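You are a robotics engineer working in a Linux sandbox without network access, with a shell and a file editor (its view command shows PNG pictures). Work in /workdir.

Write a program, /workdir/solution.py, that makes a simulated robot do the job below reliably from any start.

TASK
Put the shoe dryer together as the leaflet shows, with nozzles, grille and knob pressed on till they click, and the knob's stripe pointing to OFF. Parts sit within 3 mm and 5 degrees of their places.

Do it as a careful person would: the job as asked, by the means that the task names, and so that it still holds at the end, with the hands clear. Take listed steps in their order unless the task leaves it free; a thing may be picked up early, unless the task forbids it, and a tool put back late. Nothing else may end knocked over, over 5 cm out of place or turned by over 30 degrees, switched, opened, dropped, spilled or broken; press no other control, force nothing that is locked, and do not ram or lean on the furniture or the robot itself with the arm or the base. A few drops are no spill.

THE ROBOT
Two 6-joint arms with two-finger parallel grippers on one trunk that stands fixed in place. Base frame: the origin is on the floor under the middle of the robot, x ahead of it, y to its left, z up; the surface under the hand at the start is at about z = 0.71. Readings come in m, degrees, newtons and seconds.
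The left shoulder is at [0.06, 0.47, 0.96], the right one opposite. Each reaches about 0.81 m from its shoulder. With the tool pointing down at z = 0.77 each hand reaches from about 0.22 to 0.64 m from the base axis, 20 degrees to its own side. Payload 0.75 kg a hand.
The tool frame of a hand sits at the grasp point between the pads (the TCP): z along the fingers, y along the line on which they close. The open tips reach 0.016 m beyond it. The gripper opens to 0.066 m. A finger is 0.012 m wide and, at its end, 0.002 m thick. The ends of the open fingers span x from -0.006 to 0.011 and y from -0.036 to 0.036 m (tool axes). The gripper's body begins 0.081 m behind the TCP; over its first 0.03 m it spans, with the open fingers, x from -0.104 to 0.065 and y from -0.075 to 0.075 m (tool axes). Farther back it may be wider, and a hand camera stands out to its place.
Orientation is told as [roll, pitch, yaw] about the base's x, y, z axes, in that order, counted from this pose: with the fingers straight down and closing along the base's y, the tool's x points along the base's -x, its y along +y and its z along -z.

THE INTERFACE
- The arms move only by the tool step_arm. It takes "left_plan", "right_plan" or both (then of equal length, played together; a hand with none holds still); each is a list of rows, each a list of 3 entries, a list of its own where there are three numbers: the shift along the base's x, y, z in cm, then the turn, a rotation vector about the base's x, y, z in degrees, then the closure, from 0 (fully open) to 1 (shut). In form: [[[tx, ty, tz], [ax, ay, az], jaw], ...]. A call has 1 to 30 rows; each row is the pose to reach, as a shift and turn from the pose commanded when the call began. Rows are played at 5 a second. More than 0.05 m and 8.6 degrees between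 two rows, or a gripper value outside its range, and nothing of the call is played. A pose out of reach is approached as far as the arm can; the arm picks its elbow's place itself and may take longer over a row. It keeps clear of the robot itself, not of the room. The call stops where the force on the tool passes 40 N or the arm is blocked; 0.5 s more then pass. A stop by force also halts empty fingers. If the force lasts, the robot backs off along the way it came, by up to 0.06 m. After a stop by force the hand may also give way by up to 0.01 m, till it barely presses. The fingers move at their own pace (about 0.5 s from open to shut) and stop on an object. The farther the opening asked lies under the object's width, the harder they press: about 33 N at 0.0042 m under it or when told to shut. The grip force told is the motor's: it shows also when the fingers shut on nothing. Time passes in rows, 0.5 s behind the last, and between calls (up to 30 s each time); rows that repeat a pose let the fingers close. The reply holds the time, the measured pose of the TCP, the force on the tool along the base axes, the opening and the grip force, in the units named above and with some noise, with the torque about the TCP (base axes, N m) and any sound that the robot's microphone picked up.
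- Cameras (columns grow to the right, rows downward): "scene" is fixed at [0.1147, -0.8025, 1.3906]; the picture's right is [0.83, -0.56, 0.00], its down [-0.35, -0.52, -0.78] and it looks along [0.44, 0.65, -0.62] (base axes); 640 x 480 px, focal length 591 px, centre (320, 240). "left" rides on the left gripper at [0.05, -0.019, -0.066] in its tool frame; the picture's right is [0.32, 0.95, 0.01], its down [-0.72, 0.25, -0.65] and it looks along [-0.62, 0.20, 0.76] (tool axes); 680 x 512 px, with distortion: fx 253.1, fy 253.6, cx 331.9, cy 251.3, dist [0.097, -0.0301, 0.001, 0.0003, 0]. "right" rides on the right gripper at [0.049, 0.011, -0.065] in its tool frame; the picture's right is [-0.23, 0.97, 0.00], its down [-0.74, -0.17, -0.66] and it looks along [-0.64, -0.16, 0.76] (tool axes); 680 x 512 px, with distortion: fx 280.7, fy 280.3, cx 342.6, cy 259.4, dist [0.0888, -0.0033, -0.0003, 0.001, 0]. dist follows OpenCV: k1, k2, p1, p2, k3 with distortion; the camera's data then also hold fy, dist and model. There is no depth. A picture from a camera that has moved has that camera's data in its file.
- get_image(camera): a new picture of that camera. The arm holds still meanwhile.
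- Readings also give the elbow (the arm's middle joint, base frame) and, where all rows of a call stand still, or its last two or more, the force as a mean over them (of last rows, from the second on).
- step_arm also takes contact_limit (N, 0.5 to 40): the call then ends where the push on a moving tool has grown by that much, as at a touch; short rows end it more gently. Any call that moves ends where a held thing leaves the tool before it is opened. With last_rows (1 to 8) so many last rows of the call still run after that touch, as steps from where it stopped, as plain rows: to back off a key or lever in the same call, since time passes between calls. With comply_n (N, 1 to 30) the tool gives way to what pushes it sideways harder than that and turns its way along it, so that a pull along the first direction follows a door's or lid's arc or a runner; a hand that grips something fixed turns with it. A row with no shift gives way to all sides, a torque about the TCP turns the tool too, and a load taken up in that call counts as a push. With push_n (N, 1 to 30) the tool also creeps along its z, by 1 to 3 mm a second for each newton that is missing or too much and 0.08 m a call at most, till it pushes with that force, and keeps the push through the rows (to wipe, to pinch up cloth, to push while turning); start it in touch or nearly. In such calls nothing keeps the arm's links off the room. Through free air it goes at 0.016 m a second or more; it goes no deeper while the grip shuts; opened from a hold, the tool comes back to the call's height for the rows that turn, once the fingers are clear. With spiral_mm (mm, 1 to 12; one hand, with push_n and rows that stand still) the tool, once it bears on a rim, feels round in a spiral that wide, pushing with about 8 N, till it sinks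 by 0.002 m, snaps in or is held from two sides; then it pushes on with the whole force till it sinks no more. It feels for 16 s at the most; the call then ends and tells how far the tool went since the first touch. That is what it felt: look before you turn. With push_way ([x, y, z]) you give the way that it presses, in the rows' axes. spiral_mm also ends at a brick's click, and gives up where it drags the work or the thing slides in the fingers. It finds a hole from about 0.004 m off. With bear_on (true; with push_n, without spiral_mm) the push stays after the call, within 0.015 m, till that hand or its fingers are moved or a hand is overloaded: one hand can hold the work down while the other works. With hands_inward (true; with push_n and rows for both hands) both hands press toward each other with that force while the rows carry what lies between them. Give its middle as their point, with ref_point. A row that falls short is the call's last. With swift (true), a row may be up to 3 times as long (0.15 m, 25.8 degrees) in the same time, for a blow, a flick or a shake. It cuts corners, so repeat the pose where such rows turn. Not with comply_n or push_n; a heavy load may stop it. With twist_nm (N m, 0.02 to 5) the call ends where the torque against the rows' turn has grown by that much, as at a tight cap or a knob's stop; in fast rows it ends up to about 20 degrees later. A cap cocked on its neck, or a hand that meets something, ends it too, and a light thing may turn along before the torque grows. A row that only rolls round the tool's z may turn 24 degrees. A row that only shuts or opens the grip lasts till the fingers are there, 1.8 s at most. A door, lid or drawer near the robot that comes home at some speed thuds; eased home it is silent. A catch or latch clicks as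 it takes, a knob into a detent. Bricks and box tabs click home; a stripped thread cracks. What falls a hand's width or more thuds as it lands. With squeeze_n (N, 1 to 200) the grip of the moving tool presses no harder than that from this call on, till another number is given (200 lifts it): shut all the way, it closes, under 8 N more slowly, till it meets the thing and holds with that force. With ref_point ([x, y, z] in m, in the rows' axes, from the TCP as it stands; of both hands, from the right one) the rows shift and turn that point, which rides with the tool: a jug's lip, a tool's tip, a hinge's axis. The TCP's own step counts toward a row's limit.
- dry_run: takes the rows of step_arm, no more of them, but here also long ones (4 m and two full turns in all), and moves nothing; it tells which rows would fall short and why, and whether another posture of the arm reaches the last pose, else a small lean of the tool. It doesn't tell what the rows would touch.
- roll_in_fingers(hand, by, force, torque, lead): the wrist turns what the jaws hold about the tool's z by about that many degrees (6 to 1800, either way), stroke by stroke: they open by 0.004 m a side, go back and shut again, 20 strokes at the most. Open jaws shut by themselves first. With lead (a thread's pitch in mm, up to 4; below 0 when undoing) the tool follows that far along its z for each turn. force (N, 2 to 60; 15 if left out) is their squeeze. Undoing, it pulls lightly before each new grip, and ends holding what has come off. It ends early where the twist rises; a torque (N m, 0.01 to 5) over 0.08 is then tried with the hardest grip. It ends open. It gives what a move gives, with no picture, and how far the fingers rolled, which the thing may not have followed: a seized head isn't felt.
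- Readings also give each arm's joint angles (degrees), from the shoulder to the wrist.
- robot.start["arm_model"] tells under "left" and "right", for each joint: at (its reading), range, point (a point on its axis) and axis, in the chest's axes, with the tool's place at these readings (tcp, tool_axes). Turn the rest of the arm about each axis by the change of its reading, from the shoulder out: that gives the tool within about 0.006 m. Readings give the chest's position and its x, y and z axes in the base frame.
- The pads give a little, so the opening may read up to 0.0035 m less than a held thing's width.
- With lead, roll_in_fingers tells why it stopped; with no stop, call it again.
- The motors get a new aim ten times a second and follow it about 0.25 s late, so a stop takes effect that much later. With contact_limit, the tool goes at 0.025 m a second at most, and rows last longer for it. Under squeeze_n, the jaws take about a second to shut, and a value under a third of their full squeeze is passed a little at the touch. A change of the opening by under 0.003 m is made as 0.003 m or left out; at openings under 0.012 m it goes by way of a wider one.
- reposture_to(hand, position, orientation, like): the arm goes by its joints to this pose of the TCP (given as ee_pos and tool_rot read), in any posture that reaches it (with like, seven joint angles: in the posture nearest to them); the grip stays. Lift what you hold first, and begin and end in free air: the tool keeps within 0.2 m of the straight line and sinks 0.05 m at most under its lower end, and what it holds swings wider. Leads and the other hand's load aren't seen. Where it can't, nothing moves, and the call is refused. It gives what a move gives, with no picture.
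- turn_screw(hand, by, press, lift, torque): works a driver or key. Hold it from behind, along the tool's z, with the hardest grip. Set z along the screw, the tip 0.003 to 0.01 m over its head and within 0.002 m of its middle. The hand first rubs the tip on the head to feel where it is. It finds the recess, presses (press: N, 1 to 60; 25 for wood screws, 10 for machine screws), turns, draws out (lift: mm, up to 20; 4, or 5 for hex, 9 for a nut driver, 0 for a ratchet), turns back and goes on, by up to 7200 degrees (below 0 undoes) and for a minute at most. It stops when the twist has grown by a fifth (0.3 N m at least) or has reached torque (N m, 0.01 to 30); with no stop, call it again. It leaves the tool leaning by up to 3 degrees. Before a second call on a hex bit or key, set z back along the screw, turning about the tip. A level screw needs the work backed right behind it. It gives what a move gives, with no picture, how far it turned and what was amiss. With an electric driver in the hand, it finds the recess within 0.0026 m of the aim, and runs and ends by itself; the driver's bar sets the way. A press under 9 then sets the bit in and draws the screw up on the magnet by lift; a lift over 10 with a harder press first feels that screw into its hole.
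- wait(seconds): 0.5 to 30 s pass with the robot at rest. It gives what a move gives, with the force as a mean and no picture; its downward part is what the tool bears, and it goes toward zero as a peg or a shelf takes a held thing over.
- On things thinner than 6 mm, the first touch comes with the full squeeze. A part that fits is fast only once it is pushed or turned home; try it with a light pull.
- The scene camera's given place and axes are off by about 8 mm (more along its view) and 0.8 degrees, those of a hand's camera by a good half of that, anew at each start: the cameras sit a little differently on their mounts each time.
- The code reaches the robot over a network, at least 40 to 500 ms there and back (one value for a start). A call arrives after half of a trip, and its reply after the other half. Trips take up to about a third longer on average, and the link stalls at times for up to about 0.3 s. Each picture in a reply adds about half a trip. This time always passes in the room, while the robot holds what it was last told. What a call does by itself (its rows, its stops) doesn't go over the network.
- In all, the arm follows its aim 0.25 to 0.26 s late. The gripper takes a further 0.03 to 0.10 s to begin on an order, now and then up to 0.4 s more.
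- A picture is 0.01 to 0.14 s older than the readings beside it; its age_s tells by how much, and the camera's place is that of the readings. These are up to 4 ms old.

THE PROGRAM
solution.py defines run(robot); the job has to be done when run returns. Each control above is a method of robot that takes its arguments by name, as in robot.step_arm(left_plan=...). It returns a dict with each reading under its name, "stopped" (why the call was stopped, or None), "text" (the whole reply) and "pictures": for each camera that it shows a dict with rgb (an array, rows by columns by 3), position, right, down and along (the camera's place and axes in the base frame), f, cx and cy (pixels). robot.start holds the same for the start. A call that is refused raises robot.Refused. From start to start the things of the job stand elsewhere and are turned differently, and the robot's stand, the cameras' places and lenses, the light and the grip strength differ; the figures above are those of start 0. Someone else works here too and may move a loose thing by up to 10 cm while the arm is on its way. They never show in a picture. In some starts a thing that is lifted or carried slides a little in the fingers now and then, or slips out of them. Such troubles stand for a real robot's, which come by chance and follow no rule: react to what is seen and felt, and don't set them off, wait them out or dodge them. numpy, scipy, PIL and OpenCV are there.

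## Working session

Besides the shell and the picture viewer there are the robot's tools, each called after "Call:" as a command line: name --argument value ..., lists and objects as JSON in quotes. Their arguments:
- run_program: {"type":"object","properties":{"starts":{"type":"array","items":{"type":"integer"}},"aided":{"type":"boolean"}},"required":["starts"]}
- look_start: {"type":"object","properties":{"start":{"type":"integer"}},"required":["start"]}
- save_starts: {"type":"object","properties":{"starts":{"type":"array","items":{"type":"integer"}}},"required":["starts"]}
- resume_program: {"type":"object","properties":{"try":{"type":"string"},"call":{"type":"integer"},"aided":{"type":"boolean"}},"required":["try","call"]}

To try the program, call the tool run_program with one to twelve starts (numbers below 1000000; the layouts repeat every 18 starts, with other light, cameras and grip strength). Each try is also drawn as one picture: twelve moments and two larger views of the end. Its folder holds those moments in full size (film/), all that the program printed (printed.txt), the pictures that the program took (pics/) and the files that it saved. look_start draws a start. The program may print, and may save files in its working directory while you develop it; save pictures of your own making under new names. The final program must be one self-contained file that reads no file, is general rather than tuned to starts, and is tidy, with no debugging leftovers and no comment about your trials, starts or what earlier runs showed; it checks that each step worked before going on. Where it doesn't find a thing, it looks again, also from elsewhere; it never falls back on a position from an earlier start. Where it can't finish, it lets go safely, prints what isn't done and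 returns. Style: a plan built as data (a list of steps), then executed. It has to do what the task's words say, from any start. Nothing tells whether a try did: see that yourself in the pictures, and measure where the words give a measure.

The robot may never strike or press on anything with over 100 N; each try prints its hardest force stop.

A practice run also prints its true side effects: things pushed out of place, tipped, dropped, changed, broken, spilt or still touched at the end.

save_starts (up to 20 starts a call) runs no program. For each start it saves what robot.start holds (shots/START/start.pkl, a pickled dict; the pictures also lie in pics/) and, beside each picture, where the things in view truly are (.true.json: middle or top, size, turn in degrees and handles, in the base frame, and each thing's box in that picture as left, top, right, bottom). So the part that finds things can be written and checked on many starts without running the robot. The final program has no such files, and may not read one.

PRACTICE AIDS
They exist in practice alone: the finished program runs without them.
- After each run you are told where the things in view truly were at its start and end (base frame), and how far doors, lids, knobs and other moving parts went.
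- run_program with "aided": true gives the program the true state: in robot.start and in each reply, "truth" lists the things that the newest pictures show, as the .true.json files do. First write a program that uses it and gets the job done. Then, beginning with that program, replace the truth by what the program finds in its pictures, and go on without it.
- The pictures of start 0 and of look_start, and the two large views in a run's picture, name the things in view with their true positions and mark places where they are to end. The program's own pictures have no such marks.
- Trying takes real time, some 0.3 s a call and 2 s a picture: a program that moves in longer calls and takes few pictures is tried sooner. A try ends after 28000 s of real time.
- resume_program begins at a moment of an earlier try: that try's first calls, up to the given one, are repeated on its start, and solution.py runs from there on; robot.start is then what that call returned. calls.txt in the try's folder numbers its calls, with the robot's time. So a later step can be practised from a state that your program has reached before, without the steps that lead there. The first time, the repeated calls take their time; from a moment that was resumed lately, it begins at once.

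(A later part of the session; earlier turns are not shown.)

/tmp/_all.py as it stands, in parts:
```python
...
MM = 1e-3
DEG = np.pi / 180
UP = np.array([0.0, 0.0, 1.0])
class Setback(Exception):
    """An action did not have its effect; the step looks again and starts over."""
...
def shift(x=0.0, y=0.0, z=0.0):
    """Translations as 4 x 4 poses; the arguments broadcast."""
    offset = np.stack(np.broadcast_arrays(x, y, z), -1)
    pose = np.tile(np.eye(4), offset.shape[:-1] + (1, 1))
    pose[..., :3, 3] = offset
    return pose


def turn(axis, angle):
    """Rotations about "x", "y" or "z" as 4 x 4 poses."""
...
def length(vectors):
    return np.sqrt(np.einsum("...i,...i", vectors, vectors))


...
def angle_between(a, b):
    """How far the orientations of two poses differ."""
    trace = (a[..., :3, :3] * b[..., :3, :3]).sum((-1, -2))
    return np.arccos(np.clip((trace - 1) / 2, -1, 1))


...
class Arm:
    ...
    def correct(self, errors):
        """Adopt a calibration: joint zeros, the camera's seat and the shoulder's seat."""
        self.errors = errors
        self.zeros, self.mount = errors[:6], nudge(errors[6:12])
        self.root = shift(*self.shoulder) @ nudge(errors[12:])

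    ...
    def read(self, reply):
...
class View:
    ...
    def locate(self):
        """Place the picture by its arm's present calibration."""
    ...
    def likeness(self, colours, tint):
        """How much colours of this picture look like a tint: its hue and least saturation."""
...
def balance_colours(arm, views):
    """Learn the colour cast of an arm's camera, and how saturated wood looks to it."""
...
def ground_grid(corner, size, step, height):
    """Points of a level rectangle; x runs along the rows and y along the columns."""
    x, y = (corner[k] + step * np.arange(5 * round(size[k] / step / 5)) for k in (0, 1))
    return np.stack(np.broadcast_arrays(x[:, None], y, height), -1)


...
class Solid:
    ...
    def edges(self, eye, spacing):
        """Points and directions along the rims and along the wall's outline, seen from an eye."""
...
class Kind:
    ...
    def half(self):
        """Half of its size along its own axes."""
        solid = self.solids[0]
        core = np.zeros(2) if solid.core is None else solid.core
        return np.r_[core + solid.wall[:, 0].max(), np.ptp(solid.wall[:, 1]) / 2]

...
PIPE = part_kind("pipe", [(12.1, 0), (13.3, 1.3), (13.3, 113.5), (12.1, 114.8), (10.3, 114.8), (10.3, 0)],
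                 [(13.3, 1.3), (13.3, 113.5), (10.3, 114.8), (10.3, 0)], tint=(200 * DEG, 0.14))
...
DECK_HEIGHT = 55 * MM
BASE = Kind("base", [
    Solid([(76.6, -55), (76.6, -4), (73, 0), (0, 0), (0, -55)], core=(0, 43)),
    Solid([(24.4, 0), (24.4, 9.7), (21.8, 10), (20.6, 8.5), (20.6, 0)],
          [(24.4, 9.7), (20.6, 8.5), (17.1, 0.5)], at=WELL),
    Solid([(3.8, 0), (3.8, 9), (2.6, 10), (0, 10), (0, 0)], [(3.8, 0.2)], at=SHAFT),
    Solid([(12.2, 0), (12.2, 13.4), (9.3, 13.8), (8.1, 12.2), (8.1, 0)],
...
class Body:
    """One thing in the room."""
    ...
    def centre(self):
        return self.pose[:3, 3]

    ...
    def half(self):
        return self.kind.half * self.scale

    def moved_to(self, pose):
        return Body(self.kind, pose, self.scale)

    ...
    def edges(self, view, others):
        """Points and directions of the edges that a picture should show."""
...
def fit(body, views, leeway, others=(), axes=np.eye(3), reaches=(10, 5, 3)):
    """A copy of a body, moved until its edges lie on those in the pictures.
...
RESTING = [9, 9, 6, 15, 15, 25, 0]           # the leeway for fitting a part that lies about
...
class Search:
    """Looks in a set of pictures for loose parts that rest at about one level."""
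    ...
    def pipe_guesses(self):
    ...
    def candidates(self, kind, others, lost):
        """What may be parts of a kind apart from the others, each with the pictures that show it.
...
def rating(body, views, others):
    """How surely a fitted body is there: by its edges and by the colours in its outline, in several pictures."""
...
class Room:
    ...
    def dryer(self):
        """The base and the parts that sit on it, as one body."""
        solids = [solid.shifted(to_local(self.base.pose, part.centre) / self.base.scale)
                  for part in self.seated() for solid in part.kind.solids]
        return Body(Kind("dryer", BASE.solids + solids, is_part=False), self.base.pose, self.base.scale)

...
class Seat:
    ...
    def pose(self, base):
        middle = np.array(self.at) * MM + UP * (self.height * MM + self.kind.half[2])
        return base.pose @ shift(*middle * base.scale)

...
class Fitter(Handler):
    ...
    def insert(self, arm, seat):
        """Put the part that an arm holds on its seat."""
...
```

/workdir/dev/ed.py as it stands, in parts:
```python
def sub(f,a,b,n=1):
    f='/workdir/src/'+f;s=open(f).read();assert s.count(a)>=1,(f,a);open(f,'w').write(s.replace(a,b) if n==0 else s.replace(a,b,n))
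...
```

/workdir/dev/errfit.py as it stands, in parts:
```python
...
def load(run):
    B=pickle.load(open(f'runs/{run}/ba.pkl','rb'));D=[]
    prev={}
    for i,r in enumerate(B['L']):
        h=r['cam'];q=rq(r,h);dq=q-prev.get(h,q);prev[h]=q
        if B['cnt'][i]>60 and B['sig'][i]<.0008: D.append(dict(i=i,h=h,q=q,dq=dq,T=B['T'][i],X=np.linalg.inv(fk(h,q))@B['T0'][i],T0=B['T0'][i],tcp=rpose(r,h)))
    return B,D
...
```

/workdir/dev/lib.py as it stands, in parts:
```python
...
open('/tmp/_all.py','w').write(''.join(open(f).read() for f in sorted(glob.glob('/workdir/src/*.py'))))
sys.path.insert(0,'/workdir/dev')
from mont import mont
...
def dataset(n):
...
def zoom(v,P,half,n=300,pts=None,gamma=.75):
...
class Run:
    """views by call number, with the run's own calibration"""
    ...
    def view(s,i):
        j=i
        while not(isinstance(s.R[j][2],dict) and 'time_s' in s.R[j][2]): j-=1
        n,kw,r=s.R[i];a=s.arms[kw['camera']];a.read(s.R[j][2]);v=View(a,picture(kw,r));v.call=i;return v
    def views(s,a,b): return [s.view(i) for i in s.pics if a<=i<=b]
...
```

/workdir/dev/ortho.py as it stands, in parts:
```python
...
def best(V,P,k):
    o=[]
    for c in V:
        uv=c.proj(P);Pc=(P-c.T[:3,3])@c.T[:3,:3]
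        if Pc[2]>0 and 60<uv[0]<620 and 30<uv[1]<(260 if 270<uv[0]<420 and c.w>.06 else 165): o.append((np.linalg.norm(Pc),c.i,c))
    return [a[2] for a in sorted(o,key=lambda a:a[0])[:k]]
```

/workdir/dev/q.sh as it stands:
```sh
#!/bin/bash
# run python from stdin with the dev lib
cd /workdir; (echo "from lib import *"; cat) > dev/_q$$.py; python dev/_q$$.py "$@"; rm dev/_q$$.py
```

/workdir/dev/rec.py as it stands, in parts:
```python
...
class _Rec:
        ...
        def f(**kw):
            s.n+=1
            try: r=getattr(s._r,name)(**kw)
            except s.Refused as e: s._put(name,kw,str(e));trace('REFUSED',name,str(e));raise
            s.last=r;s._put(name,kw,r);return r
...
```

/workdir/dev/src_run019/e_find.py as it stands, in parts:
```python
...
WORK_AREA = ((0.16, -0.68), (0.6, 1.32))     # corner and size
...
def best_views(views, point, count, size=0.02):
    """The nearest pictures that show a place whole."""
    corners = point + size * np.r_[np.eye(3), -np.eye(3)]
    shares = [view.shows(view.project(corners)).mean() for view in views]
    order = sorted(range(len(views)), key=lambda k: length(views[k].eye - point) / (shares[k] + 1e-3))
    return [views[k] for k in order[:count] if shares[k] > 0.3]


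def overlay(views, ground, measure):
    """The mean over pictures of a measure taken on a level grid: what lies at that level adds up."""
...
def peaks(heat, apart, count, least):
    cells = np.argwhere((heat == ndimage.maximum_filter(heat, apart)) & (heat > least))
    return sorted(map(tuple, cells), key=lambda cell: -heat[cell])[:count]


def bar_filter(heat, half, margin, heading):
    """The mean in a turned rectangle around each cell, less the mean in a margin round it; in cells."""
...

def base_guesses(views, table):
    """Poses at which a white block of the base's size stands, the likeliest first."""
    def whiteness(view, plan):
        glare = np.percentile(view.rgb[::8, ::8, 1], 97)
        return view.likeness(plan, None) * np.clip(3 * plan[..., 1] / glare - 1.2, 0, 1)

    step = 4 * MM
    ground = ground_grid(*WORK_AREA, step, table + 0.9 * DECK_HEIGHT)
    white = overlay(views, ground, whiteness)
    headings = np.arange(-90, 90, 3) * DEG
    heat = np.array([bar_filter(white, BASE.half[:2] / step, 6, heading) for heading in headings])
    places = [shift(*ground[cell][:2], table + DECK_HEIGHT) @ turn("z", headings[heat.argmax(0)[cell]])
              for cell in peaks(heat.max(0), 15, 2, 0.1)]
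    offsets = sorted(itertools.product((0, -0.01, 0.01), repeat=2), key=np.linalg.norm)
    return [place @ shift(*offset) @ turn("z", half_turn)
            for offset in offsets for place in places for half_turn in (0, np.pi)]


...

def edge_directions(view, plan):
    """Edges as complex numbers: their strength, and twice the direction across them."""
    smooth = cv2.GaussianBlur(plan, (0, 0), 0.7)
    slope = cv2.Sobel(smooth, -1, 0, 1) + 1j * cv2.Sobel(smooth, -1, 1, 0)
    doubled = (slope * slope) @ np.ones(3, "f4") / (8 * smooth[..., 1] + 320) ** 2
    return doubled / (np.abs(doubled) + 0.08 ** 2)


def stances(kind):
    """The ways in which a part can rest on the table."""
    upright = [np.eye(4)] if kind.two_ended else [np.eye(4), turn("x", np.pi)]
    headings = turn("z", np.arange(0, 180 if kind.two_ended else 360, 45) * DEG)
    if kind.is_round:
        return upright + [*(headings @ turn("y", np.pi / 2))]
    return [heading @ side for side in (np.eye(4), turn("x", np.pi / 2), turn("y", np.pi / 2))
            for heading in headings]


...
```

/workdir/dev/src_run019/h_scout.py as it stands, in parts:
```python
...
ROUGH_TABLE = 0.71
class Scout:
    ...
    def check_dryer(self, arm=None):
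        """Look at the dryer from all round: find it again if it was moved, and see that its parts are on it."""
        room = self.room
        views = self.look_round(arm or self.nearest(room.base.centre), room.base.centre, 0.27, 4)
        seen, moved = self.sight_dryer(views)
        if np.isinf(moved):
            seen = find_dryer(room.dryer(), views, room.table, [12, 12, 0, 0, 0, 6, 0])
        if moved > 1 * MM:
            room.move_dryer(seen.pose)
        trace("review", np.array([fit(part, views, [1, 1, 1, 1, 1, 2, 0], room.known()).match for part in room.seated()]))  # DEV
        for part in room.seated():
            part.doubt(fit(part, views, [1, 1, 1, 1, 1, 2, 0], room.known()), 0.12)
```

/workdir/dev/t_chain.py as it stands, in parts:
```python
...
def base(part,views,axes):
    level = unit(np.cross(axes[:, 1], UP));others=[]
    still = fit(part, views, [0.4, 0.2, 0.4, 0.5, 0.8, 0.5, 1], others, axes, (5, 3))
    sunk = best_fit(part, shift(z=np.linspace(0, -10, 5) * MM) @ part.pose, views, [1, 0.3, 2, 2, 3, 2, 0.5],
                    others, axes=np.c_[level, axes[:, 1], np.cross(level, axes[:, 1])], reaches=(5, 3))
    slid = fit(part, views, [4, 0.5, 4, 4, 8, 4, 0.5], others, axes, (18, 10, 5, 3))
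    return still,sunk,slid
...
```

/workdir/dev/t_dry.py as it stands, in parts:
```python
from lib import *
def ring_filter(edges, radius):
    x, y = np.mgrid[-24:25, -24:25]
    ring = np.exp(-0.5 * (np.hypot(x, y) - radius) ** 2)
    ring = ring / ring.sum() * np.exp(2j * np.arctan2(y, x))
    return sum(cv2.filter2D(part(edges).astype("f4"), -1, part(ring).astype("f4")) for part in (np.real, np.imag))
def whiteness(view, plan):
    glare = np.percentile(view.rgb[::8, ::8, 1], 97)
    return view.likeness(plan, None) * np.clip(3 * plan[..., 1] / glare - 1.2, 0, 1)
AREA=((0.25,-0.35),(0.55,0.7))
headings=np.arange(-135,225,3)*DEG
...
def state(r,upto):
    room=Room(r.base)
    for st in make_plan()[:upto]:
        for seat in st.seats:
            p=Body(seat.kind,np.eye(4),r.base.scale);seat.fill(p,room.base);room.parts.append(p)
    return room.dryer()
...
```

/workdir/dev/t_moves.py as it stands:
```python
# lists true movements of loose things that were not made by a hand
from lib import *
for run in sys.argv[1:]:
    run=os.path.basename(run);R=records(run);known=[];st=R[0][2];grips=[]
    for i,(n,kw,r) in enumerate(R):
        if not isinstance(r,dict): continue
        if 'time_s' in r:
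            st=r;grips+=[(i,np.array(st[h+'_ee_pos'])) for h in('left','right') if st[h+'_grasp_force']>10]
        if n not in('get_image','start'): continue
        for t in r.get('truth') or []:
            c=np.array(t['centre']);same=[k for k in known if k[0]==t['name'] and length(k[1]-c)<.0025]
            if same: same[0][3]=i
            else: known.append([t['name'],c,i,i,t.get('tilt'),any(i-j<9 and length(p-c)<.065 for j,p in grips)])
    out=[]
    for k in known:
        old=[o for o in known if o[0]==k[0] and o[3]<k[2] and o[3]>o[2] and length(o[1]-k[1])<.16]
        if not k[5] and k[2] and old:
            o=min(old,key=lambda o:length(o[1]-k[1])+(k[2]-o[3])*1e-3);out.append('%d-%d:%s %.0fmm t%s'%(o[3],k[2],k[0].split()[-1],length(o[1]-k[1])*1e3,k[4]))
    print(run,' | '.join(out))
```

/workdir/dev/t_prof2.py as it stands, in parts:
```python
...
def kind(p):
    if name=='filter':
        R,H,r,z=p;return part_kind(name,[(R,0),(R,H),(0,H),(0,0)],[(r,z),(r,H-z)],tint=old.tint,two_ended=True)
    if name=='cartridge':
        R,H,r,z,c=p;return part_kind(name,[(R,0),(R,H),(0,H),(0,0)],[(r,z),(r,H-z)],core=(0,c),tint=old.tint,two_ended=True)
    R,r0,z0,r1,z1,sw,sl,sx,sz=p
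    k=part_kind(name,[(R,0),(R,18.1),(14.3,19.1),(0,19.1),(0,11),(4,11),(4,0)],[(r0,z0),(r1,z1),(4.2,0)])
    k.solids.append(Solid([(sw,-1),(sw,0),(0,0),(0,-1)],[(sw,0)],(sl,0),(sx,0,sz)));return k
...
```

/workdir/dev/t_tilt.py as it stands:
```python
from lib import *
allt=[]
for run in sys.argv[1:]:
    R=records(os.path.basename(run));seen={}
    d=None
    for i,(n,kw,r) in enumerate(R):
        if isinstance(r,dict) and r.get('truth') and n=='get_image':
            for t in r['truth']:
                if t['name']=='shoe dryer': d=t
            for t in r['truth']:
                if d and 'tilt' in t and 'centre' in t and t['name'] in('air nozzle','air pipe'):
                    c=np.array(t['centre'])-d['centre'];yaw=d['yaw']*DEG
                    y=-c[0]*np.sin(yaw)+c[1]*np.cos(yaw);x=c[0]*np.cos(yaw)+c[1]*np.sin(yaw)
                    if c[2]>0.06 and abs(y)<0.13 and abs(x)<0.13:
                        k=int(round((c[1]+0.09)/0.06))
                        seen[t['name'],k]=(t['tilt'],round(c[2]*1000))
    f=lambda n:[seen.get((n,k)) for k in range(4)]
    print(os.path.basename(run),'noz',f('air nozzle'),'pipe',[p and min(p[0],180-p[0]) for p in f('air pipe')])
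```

```bash
cd /workdir && cat > /tmp/e.py <<'E'
import sys;sys.path.insert(0,'/workdir/dev')
from ed import *
s=open('/workdir/src/e_find.py').read()
a=s.index('def base_guesses');b=s.index('def edge_directions');c=s.index('def stances')
new='''def ring_filter(edges, radius):
    """How well edge directions form a ring round each cell; the radius is in cells."""
    x, y = np.mgrid[-24:25, -24:25]
    ring = np.exp(-0.5 * (np.hypot(x, y) - radius) ** 2)
    ring = ring / ring.sum() * np.exp(2j * np.arctan2(y, x))
    return sum(cv2.filter2D(part(edges).astype("f4"), -1, part(ring).astype("f4")) for part in (np.real, np.imag))


'''+s[b:c]+'''def dryer_guesses(dryer, views, table):
    """Poses at which a white block of the base's size stands, with the dryer's round rims over it."""
    def whiteness(view, plan):
        glare = np.percentile(view.rgb[::8, ::8, 1], 97)
        return view.likeness(plan, None) * np.clip(3 * plan[..., 1] / glare - 1.2, 0, 1)

    step, headings = 3 * MM, np.arange(-135, 225, 3) * DEG
    deck = ground_grid(*WORK_AREA, step, table + DECK_HEIGHT * dryer.scale)
    white = overlay(views, deck - 5 * MM * UP, whiteness)
    heat = np.array([bar_filter(white, dryer.half[:2] / step, 8, heading) for heading in headings])
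    rounds = [solid for solid in dryer.kind.solids if solid.core is None and len(solid.rims) > 1]
    for solid in rounds:
        (radius, height), at = solid.rims[1] * dryer.scale, solid.at * dryer.scale
        rings = ring_filter(overlay(views, deck + UP * (at[2] + height), edge_directions), radius / step)
        for layer, offset in zip(heat, turn("z", headings)[:, :2, :3] @ at):
            layer += 2 / len(rounds) * np.roll(rings, -np.round(offset / step).astype(int), (0, 1))
    return [shift(*deck[x, y]) @ turn("z", headings[k]) for k, x, y in peaks(heat, 11, 4, -1)]


def find_dryer(dryer, views, table, leeway):
    """The dryer, fitted to the place where the pictures show it best."""
    return max((fit(dryer.moved_to(guess), best_views(views, guess[:3, 3], 10, 0.05) or views, leeway,
                    reaches=(14, 9, 5, 3)) for guess in dryer_guesses(dryer, views, table)),
               key=lambda trial: trial.match)


'''
open('/workdir/src/e_find.py','w').write(s[:a]+new+s[c:])
sub('e_find.py','''        x, y = np.mgrid[-24:25, -24:25]
        ring = np.exp(-0.5 * (np.hypot(x, y) - kind.half[0] * self.scale / step) ** 2)
        ring = ring / ring.sum() * np.exp(2j * np.arctan2(y, x))
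        heat = np.max([sum(cv2.filter2D(part(edges).astype("f4"), -1, part(ring).astype("f4"))
                           for part in (np.real, np.imag)) for _, edges in self.edge_maps], 0)
''','''        heat = np.max([ring_filter(edges, kind.half[0] * self.scale / step) for _, edges in self.edge_maps], 0)
''')
sub('h_scout.py','''            seen = find_dryer(room.dryer(), views, room.table, [12, 12, 0, 0, 0, 6, 0])
''','''            seen = find_dryer(room.dryer(), views, room.table, [12, 12, 0, 0, 0, 6, 0])
''')
E
python /tmp/e.py; grep -h " dryer " runs/019_start8[0-3]/log.txt | awk '{print $4}' | sort -n | awk '{a[NR]=$1}END{print NR,a[1],a[2],a[int(NR*.1)],a[int(NR/2)],a[NR]}'; for r in runs/019_start*; do grep -B1 " review " $r/log.txt | grep " dryer " | tr '\n' ';'; echo; done
cat > dev/t_dry2.py <<'E'
from lib import *
from t_dry import state
def test(name,dryer,views,table,pose,leeway):
    t=time.process_time();G=dryer_guesses(dryer,views,table);t=time.process_time()-t
    F=[fit(dryer.moved_to(g),best_views(views,g[:3,3],10,.05) or views,leeway,reaches=(14,9,5,3)) for g in G]
    print(name.ljust(16),'%.1fs'%t,' | '.join('%.2f %3.0f %3.0f'%(f.match,length(f.centre-pose[:3,3])/MM,angle_between(f.pose,pose)/DEG) for f in F),flush=True)
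for run in sys.argv[1:]:
    run=os.path.basename(run)
    if run=='019_start76':
        arms,V,truth=dataset('019_start76')
        for a,e in zip(arms,pickle.load(open('/tmp/e76.pkl','rb'))): a.correct(e);balance_colours(a,V[32:58])
        for v in V: v.locate()
        test('76',Body(BASE,np.eye(4),1.),V[32:58],ROUGH_TABLE,shift(.647,-.078,.763)@turn('z',3*DEG),[12,12,10,1,1,6,3]);continue
    r=Run(run);c=[k for k in r.K if k[1]=='room'][0][0]
    test(run,Body(BASE,np.eye(4),1.),[r.view(i) for i in [i for i in r.pics if i<=c][-32:-6]],ROUGH_TABLE,r.base.pose,[12,12,10,1,1,6,3])
    if run>'019': test(run+' end',state(r,99),[r.view(i) for i in r.pics[-4:]],r.base.centre[2]-DECK_HEIGHT*r.base.scale,r.base.pose,[12,12,0,0,0,6,0])
E
(python dev/t_dry2.py runs/019_* > /tmp/o1 2>&1 & python dev/t_dry2.py runs/017_* runs/014_start{38,40,46,50} > /tmp/o2 2>&1; wait); cat /tmp/o1 /tmp/o2
```

```text
141 0.00 0.43 0.57 0.64 0.78

648 dryer 0.75 0.69 2304;
772 dryer 0.61 0.63 2330;
649 dryer 0.62 0.58 2051;
734 dryer 0.47 0.65 2411;
258 dryer 0.07 0.68 1324;527 dryer 0.40 0.66 2105;795 dryer 0.56 0.63 2451;
213 dryer 0.42 0.54 1135;308 dryer 0.42 0.61 1541;722 dryer 0.45 0.58 2273;
628 dryer 0.58 0.68 2446;
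654 dryer 0.77 0.71 2375;
632 dryer 0.32 0.67 2152;
692 dryer 0.40 0.63 2364;
244 dryer 0.16 0.69 1273;751 dryer 0.29 0.63 2452;
76               1.9s 0.62   3   0 | 0.49  77 180 | 0.34  60   1 | 0.35  64   2
019_start77      1.5s 0.72   0   0 | 0.31  60   3 | 0.30  61   3 | 0.50  77 180
019_start77 end  1.5s 0.69   1   0 | 0.46  60   0 | 0.18  34  22 | 0.24  57  52
019_start78      1.6s 0.73   0   0 | 0.32  60   2 | 0.47  62   0 | 0.52  80 180
019_start78 end  1.7s 0.64   0   0 | 0.45  62   0 | 0.19  45 160 | 0.20  28 167
019_start79      1.5s 0.63   0   0 | 0.28  58   1 | 0.29  56   2 | 0.44  76 180
019_start79 end  2.1s 0.59   1   0 | 0.39  58   0 | 0.16  29 178 | 0.20 241  32
019_start80      1.8s 0.68   0   0 | 0.28  61   2 | 0.34  61   1 | 0.45  78 180
019_start80 end  1.7s 0.65   0   0 | 0.23  50  29 | 0.43  61   0 | 0.16  60  62
019_start81      1.6s 0.72   0   0 | 0.18  29 178 | 0.18  39 178 | 0.27  59   2
019_start81 end  1.4s 0.63   0   0 | 0.18  74  76 | 0.18  55  44 | 0.43  60   0
019_start82      1.6s 0.61   0   0 | 0.23  59   2 | 0.30  61   2 | 0.41  79 180
019_start82 end  1.5s 0.59   1   0 | 0.39  61   0 | 0.38  60   0 | 0.17  12 179
019_start83      1.7s 0.70   0   0 | 0.26  66   3 | 0.26  57   3 | 0.22  27 178
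019_start83 end  1.5s 0.67   0   0 | 0.45  61   0 | 0.17  45   2 | 0.21  30  32
019_start84      1.7s 0.74   0   0 | 0.33  59   2 | 0.46  60   1 | 0.54  78 180
019_start84 end  1.6s 0.71   1   0 | 0.23  74  76 | 0.47  60   0 | 0.50  60   0
019_start85      1.6s 0.70   0   0 | 0.33  62   2 | 0.37  60   1 | 0.51  80 180
019_start85 end  1.5s 0.66   0   0 | 0.46  62   0 | 0.27  67  65 | 0.27  53  43
019_start86      1.6s 0.68   0   0 | 0.28  60   2 | 0.50  77 180 | 0.44  60   0
019_start86 end  1.5s 0.63   0   0 | 0.41  60   0 | 0.14  58 172 | 0.26  37  22
019_start87      1.6s 0.67   0   0 | 0.31  60   0 | 0.19  32 177 | 0.18  39  31
019_start87 end  1.4s 0.63   0   0 | 0.38  60   0 | 0.17  21 180 | 0.16  30 166
017_start64      1.7s 0.69   0   0 | 0.24  59   2 | 0.37  61   1 | 0.47  79 180
017_start65      1.8s 0.73   0   0 | 0.24  57   2 | 0.24  66   3 | 0.21  27 179
017_start66      1.6s 0.72   0   0 | 0.34  60   1 | 0.43  60   0 | 0.52  78 180
017_start67      1.6s 0.70   0   0 | 0.33  62   1 | 0.34  61   1 | 0.53  80 180
017_start68      1.9s 0.69   0   0 | 0.26  61   3 | 0.49  77 180 | 0.41  59   0
017_start69      2.0s 0.75   0   0 | 0.36  61   1 | 0.21  21  26 | 0.22  33 177
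017_start70      1.6s 0.70   0   0 | 0.36  59   1 | 0.31  60   3 | 0.52  76 180
017_start71      1.8s 0.65   0   0 | 0.32  60   2 | 0.42  60   0 | 0.49  78 180
017_start72      1.6s 0.71   0   0 | 0.30  59   2 | 0.38  59   1 | 0.51  77 180
017_start73      1.6s 0.65   0   0 | 0.34  59   1 | 0.33  58   2 | 0.47  76 180
017_start74      1.6s 0.72   0   0 | 0.30  58   1 | 0.38  58   0 | 0.47  74 180
017_start75      1.5s 0.67   0   0 | 0.28  60   1 | 0.38  61   0 | 0.52  79 180
014_start38      1.6s 0.69   0   0 | 0.31  58   1 | 0.36  58   1 | 0.47  74 180
014_start40      1.6s 0.72   0   0 | 0.33  61   2 | 0.54  79 180 | 0.37  61   1
014_start46      1.6s 0.71   0   0 | 0.28  60   2 | 0.37  61   1 | 0.48  79 180
014_start50      1.6s 0.71   0   0 | 0.32  59   2 | 0.33  61   2 | 0.50  77 180
```

```bash
cd /workdir && python - <<'E'
import sys;sys.path.insert(0,'/workdir/dev')
from ed import *
sub('h_scout.py','''            seen = find_dryer(room.dryer(), views, room.table, [12, 12, 0, 0, 0, 6, 0])
''','''            seen = find_dryer(room.dryer(), views, room.table, [12, 12, 0, 0, 0, 6, 0])
            if seen.match < 0.45:
                raise Setback("the dryer was not found")
''')
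E
cd dev; python t_moves.py ../runs/019_* 2>&1 | tail -30; python t_tilt.py ../runs/019_start{77,78,79,80,81,82,83,84,85,86,87} | tail -20; for n in 81 82 87; do grep -B7 -A6 SETBACK ../runs/019_start$n/log.txt | cut -c1-150; echo; done
```

```text
019_start76 61-63:dryer 93mm t0
019_start77 86-89:nozzle 4mm t90
019_start78 320-323:nozzle 4mm t90 | 320-323:nozzle 3mm t90
019_start79 
019_start80 89-105:nozzle 4mm t90
019_start81 245-247:cup 31mm t0 | 305-307:pipe 12mm t12 | 305-309:pipe 87mm t96
019_start82 133-136:nozzle 3mm t90 | 295-297:cup 62mm t0
019_start83 148-151:nozzle 4mm t90
019_start84 152-155:nozzle 4mm t90
019_start85 121-124:nozzle 3mm t90
019_start86 86-89:nozzle 4mm t90 | 86-89:nozzle 4mm t90
019_start87 83-86:nozzle 4mm t90 | 83-86:nozzle 4mm t90 | 231-233:cup 51mm t0
019_start77 noz [(0, 140), (1, 140), (0, 140), (0, 140)] pipe [0, 0, 0, 0]
019_start78 noz [(0, 144), (0, 144), (1, 144), (1, 144)] pipe [0, 0, 0, 0]
019_start79 noz [(1, 136), (1, 136), (0, 136), (0, 136)] pipe [0, 0, 0, 0]
019_start80 noz [(0, 143), (0, 143), (0, 143), (0, 143)] pipe [0, 0, 0, 0]
019_start81 noz [(0, 141), (0, 141), (1, 142), (1, 141)] pipe [0, 0, 0, 0]
019_start82 noz [(0, 141), (1, 141), (0, 141), (0, 141)] pipe [0, 0, 0, 0]
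019_start83 noz [(0, 143), (0, 143), (0, 143), (1, 144)] pipe [0, 0, 0, 0]
019_start84 noz [(0, 140), (1, 140), (1, 140), (1, 140)] pipe [0, 0, 0, 0]
019_start85 noz [(0, 144), (1, 145), (1, 145), (0, 144)] pipe [0, 0, 0, 0]
019_start86 noz [(0, 140), (0, 140), (0, 140), (0, 140)] pipe [0, 0, 0, 0]
019_start87 noz [(0, 141), (0, 141), (1, 142), (0, 141)] pipe [0, 0, 0, 0]
238 dryer 0.27 0.65 623
238 RESULT grille [0.27 0.50 0.07] 0.70 0.70 [0.27 0.50 0.24]
238 ==== drip cup right lean 36.00 cost 1.63 seat
243 examined [-0.02 -0.01  0.17] 2.03 0.48 0.71 420
245 seen [-0.08 -0.11 -0.03] 1.03 0.66 208
247 seen [2.84 4.90 0.20] 2.33 0.12 239
247 LOST drip cup [ 53.64 -23.23  73.70] 0.12 239
247 SETBACK the drip cup is no longer where it was
258 dryer 0.07 0.68 1324
258 review [0.00 0.51 0.75 0.67]
271 rated pipe [0.00 0.00]
271 rated drip cup [0.72 0.32 0.32]
271 found drip cup [ 54.75 -20.37  73.71] 0 0.72
271 ==== drip cup right lean 36.00 cost 1.83 seat

287 dryer 0.72 0.70 550
287 RESULT drip cup [ 0.75 -0.18  0.14] 0.68 0.68 [ 0.75 -0.25  0.57]
287 ==== drip cup right lean 6.00 cost 0.02 seat
293 examined [-0.06 -0.02  0.27] 2.54 0.63 0.68 380
295 seen [-0.19  0.16  0.08] 0.19 0.66 221
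297 seen [ 0.61 -5.06  0.10] 0.16 0.01 281
297 LOST drip cup [ 37.83 -38.11  72.13] 0.01 281
297 SETBACK the drip cup is no longer where it was
308 dryer 0.42 0.61 1541
308 review [0.00 0.49 0.67 0.56 0.60]
318 rated drip cup [0.60 0.33 0.33]
318 found drip cup [ 39.08 -44.21  72.13] 0 0.60
318 ==== drip cup right lean 6.00 cost 0.02 seat
322 examined [ 0.13 -0.03  0.16] 1.10 0.65 0.67 382

224 dryer 0.37 0.65 773
224 RESULT grille [0.35 0.26 0.06] 0.63 0.63 [0.38 0.22 0.26]
224 ==== drip cup left lean 24.00 cost 2.79 relay
229 examined [ 0.08 -0.21 -0.06] 0.44 0.81 0.69 382
231 seen [-0.25 -0.23  0.23] 0.21 0.66 203
233 seen [2.14 3.50 0.24] 0.45 0.05 230
233 LOST drip cup [49.93  9.94 73.68] 0.05 230
233 SETBACK the drip cup is no longer where it was
244 dryer 0.16 0.69 1273
244 review [0.00 0.50 0.73 0.68]
255 rated drip cup [0.73 0.42 0.34]
255 found drip cup [47.28 14.28 73.68] 1 0.73
255 ==== drip cup right lean 30.00 cost 2.68 seat
260 examined [ 0.20 -0.14  1.62] 2.72 12.89 0.66 380
```

```bash
cd /workdir && awk '$1>=271 && $1<=345' runs/019_start81/log.txt | cut -c1-170; sed -n 300,312p runs/019_start81/calls.txt | cut -c1-200; dev/q.sh <<'E'
r=Run('019_start81')
for b in r.bodies: print(b.kind.name,b.centre*100,round(np.arccos(b.pose[2,2])/DEG))
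for i in range(300,312):
    n,kw,x=r.R[i]
    print(i,n,x.get('stopped'),x.get('heard'),[(t['centre'],t['tilt']) for t in x.get('truth',[]) if 'pipe' in t['name'] and t['centre'][1]<0], x.get('right_ee_pos'),x.get('right_tool_rot'))
V=r.views(296,312);print([v.call for v in V])
cv2.imwrite('/tmp/a.png',np.vstack([np.hstack([v.rgb[...,::-1] for v in V[-4:-2]]),np.hstack([v.rgb[...,::-1] for v in V[-2:]])]))
E
```

```text
271 rated pipe [0.00 0.00]
271 rated drip cup [0.72 0.32 0.32]
271 found drip cup [ 54.75 -20.37  73.71] 0 0.72
271 ==== drip cup right lean 36.00 cost 1.83 seat
275 examined [ 0.14  0.04 -0.37] 0.79 0.16 0.71 380
277 seen [-0.18 -0.19  0.15] 0.36 0.73 207
279 seen [ 0.17 -0.00  0.05] 0.18 0.62 258
280 settle [-0.09  0.23 -0.92] [ 0.01  0.18 -0.29  0.69  0.19 -0.60]
281 seen [ 0.14 -0.21  0.05] 0.09 0.44 252
282 closed 50.90 54.55
284 inhand [ 5.00  0.00 13.08] 0.46 0.46 0.46 [ 0.32 -0.11  0.42] 0.32 50.90 
284 route 28.57 17
287 dryer 0.15 0.73 253
289 inhand [ 4.49 -0.07 12.94] 0.56 0.57 0.36 [-0.10  0.02 -0.43] 1.20 50.90 
290 settle [ 0.71 -0.21  1.57] [ 0.00  0.03 -0.47 -0.55  0.51  0.54]
291 settle [ 0.15  0.10 -0.01] [ 0.00  0.04 -0.08 -0.02  0.03 -0.13]
292 dip 0 [-1.23 -1.63 -6.85]
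294 push 4 [0.36 0.34 0.17] [-1.5, -2.0, 7.5] 
295 push 0 [ 0.49 -0.23  0.35] [-3.2, -1.1, -0.4] 
302 dryer 0.31 0.69 609
302 RESULT drip cup [0.87 0.02 0.15] 0.67 0.67 [ 0.88 -0.06  0.76]
302 ==== drip cup left lean 12.00 cost 0.65 seat
307 examined [0.21 0.04 0.63] 0.89 0.43 0.79 355
309 seen [-0.39  0.03 -0.22] 0.85 0.72 218
311 seen [ 0.15 -0.17  0.12] 0.15 0.69 265
312 settle [-0.15  0.47  0.36] [-0.06 -0.14  0.22  0.04 -0.23 -0.08]
313 seen [-0.23  0.04 -0.02] 0.57 0.50 324
314 closed 52.10 54.55
316 inhand [ 3.50  0.00 14.76] 0.45 0.47 0.46 [ 0.49 -0.34  0.37] 0.44 52.10 
318 dryer 0.48 0.57 293
320 inhand [ 2.86 -0.15 14.52] 0.58 0.60 0.30 [ 0.53 -0.22  0.35] 0.73 51.30 
321 settle [0.78 0.13 1.79] [ 0.06 -0.08 -0.21 -0.36  0.21  0.28]
322 settle [0.78 0.13 1.69] [ 0.06 -0.07 -0.20 -0.36  0.19  0.28]
323 settle [0.78 0.23 0.69] [ 0.05 -0.01 -0.12 -0.35  0.05  0.26]
324 dip 0 [ 1.35 -0.35 -0.79]
325 push 2 [ 1.85 -0.86 27.84] [5.5, -3.4, 7.9] 
326 push 6 [ 1.88 -0.79 27.86] [7.1, -5.1, 16.6] 
328 inhand [ 2.27  0.06 14.29] 0.58 0.59 0.59 [-0.29  0.26 -0.42] 1.41 51.30 
329 settle [ 0.33 -0.16  0.85] [ 0.11 -0.04 -0.08 -0.36  0.05  0.28]
330 dip 0.40 [ 1.29  0.23 -1.13]
331 push 2 [ 1.39  0.23 27.67] [-1.1, 0.7, 7.8] 
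332 push 6 [ 1.52  0.21 27.58] [2.5, -1.0, 12.4] 
334 inhand [ 2.73  0.04 14.61] 0.58 0.58 0.35 [ 0.22 -0.30  0.34] 1.01 51.30 
335 settle [ 0.29 -0.09  0.98] [ 0.05  0.07 -0.36 -0.22  0.40  0.43]
336 dip 0.50 [-1.31  0.98 -1.17]
337 push 2 [ 0.34 -0.62 24.43] [0.4, -1.2, 3.4] 
339 push 4 [ 0.52 -0.50  1.11] [2.6, -0.5, 6.1] 
340 push 0 [ 0.50 -0.71  1.51] [1.0, -1.5, -0.4] 
300 763.4 s step_arm
301 766.1 s step_arm
302 766.6 s get_image
303 774.6 s step_arm
304 778.2 s step_arm
305 778.6 s get_image
306 782.6 s step_arm
307 783.1 s get_image
308 786.5 s step_arm
309 786.9 s get_image
310 789.6 s step_arm
311 790.0 s get_image
312 792.8 s step_arm
base [ 47.42   6.01  77.71] 0
pipe [ 56.80 -12.82  78.74] 0
pipe [ 59.70 -21.61  78.73] 0
pipe [ 51.67  31.24  78.75] 0
nozzle [ 26.97  45.03  74.23] 112
nozzle [ 38.38  28.15  75.27] 1
nozzle [ 44.33 -23.90  75.25] 0
nozzle [ 39.06 -13.22  74.63] 90
filter [ 32.18  33.74  73.72] 1
cartridge [ 39.00 -26.56  74.74] 1
grille [ 32.09  27.58  73.92] 0
drip cup [ 53.65 -23.22  73.69] 1
drip cup [ 45.25  28.76  73.68] 1
drip cup [ 48.02 -15.31  73.67] 0
drip cup [ 40.74  44.49  73.68] 1
knob [ 31.97 -19.15  73.03] 0
300 step_arm None None [([0.565, -0.125, 0.785], 0), ([0.594, -0.212, 0.785], 0)] [0.465, 0.0117, 0.8691] [24.4, -23.4, -25.7]
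301 step_arm None None [([0.565, -0.125, 0.785], 0), ([0.594, -0.212, 0.785], 0)] [0.4606, 0.014, 0.8676] [35.4, 0.3, -69.4]
302 get_image None None [([0.565, -0.125, 0.785], 0), ([0.594, -0.212, 0.785], 0)] None None
303 step_arm None None [([0.565, -0.125, 0.785], 0), ([0.594, -0.212, 0.785], 0)] [0.3315, -0.5483, 1.0172] [-0.7, -10.4, -15.2]
304 step_arm None None [([0.565, -0.125, 0.785], 0), ([0.594, -0.212, 0.785], 0)] [0.3314, -0.5483, 1.0172] [-0.7, -10.4, -15.2]
305 get_image None None [([0.565, -0.125, 0.785], 0), ([0.594, -0.212, 0.785], 0)] None None
306 step_arm None None [([0.565, -0.125, 0.785], 0), ([0.594, -0.212, 0.785], 0)] [0.3314, -0.5483, 1.0172] [-0.7, -10.4, -15.2]
307 get_image None None [([0.565, -0.125, 0.785], 0), ([0.594, -0.212, 0.785], 0)] None None
308 step_arm None None [([0.565, -0.125, 0.785], 0), ([0.594, -0.212, 0.785], 0)] [0.3314, -0.5483, 1.0172] [-0.7, -10.4, -15.2]
309 get_image None None [([0.565, -0.125, 0.785], 0), ([0.594, -0.212, 0.785], 0)] None None
310 step_arm None None [([0.565, -0.125, 0.785], 0), ([0.594, -0.212, 0.785], 0)] [0.3314, -0.5483, 1.0172] [-0.7, -10.4, -15.2]
311 get_image None None [([0.565, -0.125, 0.785], 0), ([0.594, -0.212, 0.785], 0)] None None
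[299, 302, 305, 307, 309, 311]
```

View /tmp/a.png

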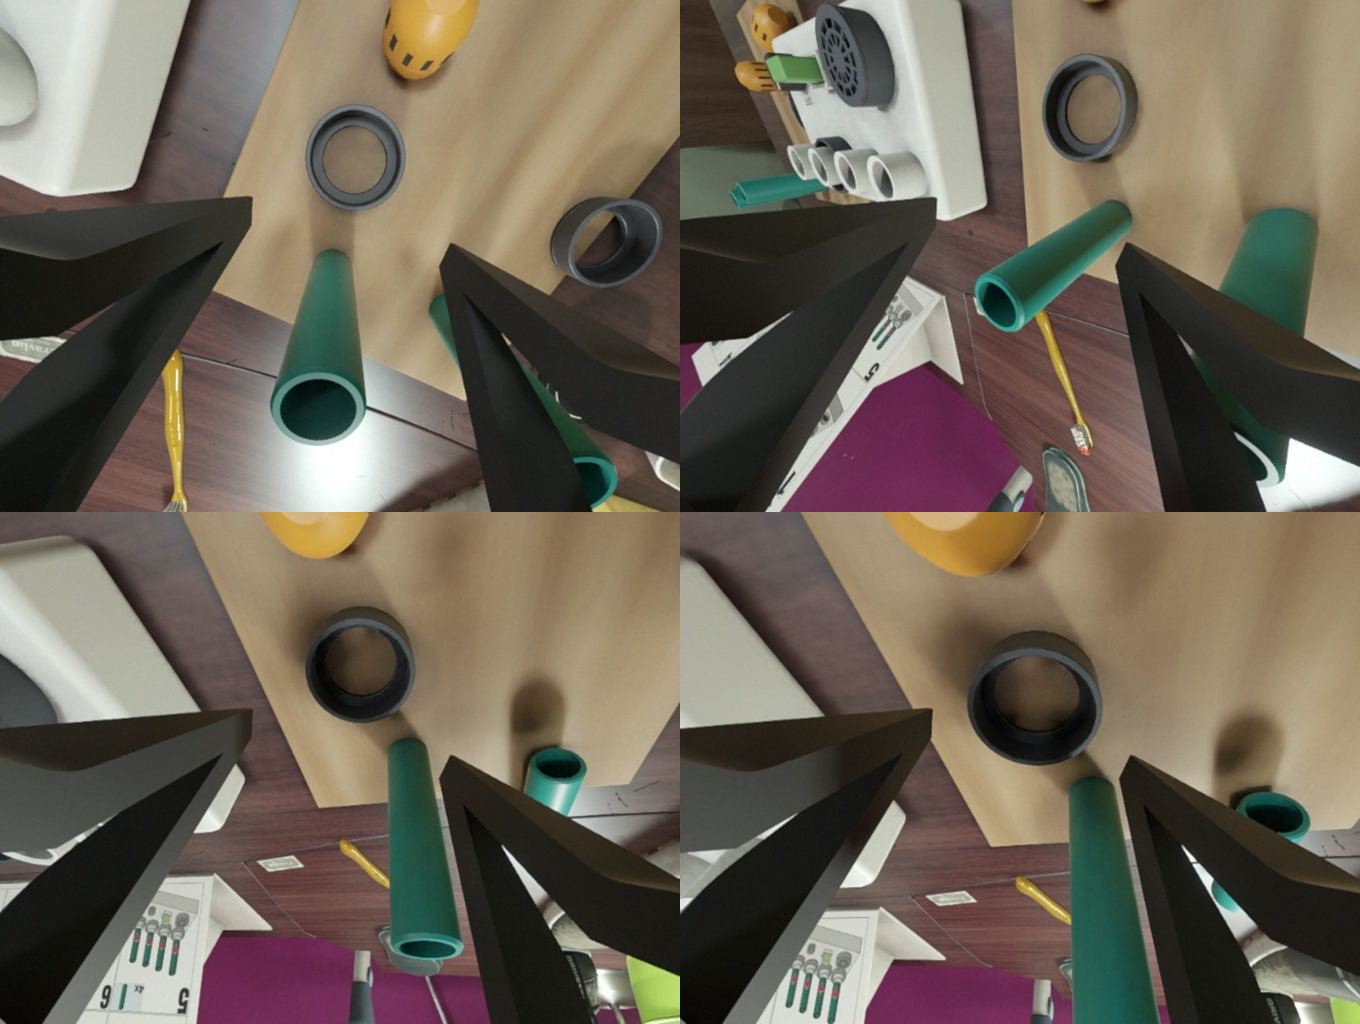

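```bash
cd /workdir && head -20 runs/019_start81/log.txt | cut -c1-120; grep -n "pipe" runs/019_start81/log.txt | grep -E "rated|found|====" | cut -c1-120; for r in runs/01[479]_*; do c=$(grep -m1 " found " $r/log.txt | cut -d' ' -f1); echo -n "$(basename $r):$(grep -c "^$c found" $r/log.txt) "; done; echo; dev/q.sh <<'E'
r=Run('019_start81')
T=[t for n,kw,x in r.R[:70] if isinstance(x,dict) for t in x.get('truth',[]) if 'pipe' in t['name'] and t['centre'][1]>.35][0];print(T)
P=np.array(T['centre']);V=r.views(0,80)[:32]
S=Search(V,r.base.centre[2]-DECK_HEIGHT*r.base.scale,r.base.scale)
for g,rests in S.pipe_guesses(): print(g*100,rests[0][2,2].round())
for b,views in S.candidates(PIPE,[r.base],[]): print(b.centre*100,b.pose[2,2],b.match,rating(b,views,[r.base]),len(views))
W=best_views(V,P,8);print([v.call for v in W],[v.call for v in best_views(V,P-[0,0,.04],7)])
b=fit(Body(PIPE,shift(*P),r.base.scale),W,RESTING);print(b.centre,b.match)
cv2.imwrite('/tmp/a.png',np.vstack([np.hstack([zoom(v,P,.09,300,b.edges(v,[])[0]) for v in W[k:k+4]]) for k in(0,4)]))
E
```

```text
73 base 0.18 0.73 [0.47 0.06 0.78] 1.02
73 rated pipe [0.76 0.73 0.64]
73 rated pipe [0.73 0.64]
73 rated pipe [0.64]
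73 found pipe [ 56.80 -12.82  78.74] 0 0.76
73 found pipe [ 59.70 -21.61  78.73] 0 0.73
73 found pipe [51.67 31.24 78.75] 0 0.65
73 rated nozzle [0.61 0.57 0.56]
73 rated nozzle [0.57 0.56 0.55]
73 rated nozzle [0.56 0.55 0.25]
73 rated nozzle [0.55 0.25]
73 found nozzle [26.97 45.03 74.23] 112 0.61
73 found nozzle [38.38 28.15 75.27] 1 0.57
73 found nozzle [ 44.33 -23.90  75.25] 0 0.56
73 found nozzle [ 39.06 -13.22  74.63] 90 0.55
73 rated filter [0.69]
73 found filter [32.18 33.74 73.72] 1 0.69
73 rated cartridge [0.66]
73 found cartridge [ 39.00 -26.56  74.74] 1 0.66
73 rated grille [0.80 0.35 0.34]
2:73 rated pipe [0.76 0.73 0.64]
3:73 rated pipe [0.73 0.64]
4:73 rated pipe [0.64]
5:73 found pipe [ 56.80 -12.82  78.74] 0 0.76
6:73 found pipe [ 59.70 -21.61  78.73] 0 0.73
7:73 found pipe [51.67 31.24 78.75] 0 0.65
151:271 rated pipe [0.00 0.00]
248:498 rated pipe [0.71 0.68 0.68]
249:498 rated pipe [0.68 0.68 0.65]
250:498 rated pipe [0.65 0.65 0.62]
251:498 rated pipe [0.62 0.61 0.29]
252:498 found pipe [57.27 40.79 74.14] 96 0.71
253:498 found pipe [ 59.70 -21.61  78.73] 0 0.68
254:498 found pipe [ 56.80 -12.81  78.72] 0 0.65
255:498 found pipe [51.67 31.25 78.75] 0 0.62
264:498 ==== pipe left lean 90.00 cost 4.05 seat
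284:544 ==== pipe right lean 36.00 cost 0.77 seat
300:576 ==== pipe right lean 30.00 cost 0.42 seat
319:611 ==== pipe left lean 12.00 cost 0.13 seat
014_start101:16 014_start102:16 014_start103:16 014_start22:16 014_start25:16 014_start30:16 014_start36:16 014_start38:16 014_start40:16 014_start46:16 014_start50:16 014_start53:16 017_start64:16 017_start65:16 017_start66:16 017_start67:16 017_start68:16 017_start69:16 017_start70:16 017_start71:16 017_start72:16 017_start73:16 017_start74:16 017_start75:16 019_start76:0 019_start77:16 019_start78:16 019_start79:16 019_start80:16 019_start81:15 019_start82:16 019_start83:16 019_start84:16 019_start85:16 019_start86:16 019_start87:16 
{'name': 'air pipe', 'centre': [0.492, 0.4, 0.785], 'size': [0.027, 0.027, 0.117], 'yaw': -32.0, 'tilt': 0, 'foot_top_z': [0.727, 0.844]}
[ 59.80 -21.50  73.91] 1.0
[ 56.80 -12.80  73.91] 1.0
[ 52.00  30.70  73.91] 1.0
[ 51.40  39.70  73.91] 1.0
[ 63.10 -23.60  73.91] 0.0
[ 59.70 -21.61  78.73] 0.9999846101017155 0.7337896004139802 0.7337896004139802 7
[ 56.80 -12.82  78.74] 0.9999869008628416 0.7616249350565815 0.7616249350565815 7
[ 51.67  31.24  78.75] 0.9999827522082708 0.6549304176639993 0.6388619729125167 7
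[28, 20, 18, 26, 16, 30, 12, 14] [28, 20, 18, 16, 26, 14, 30]
[ 0.50  0.40  0.79] 0.5532628649529526
```

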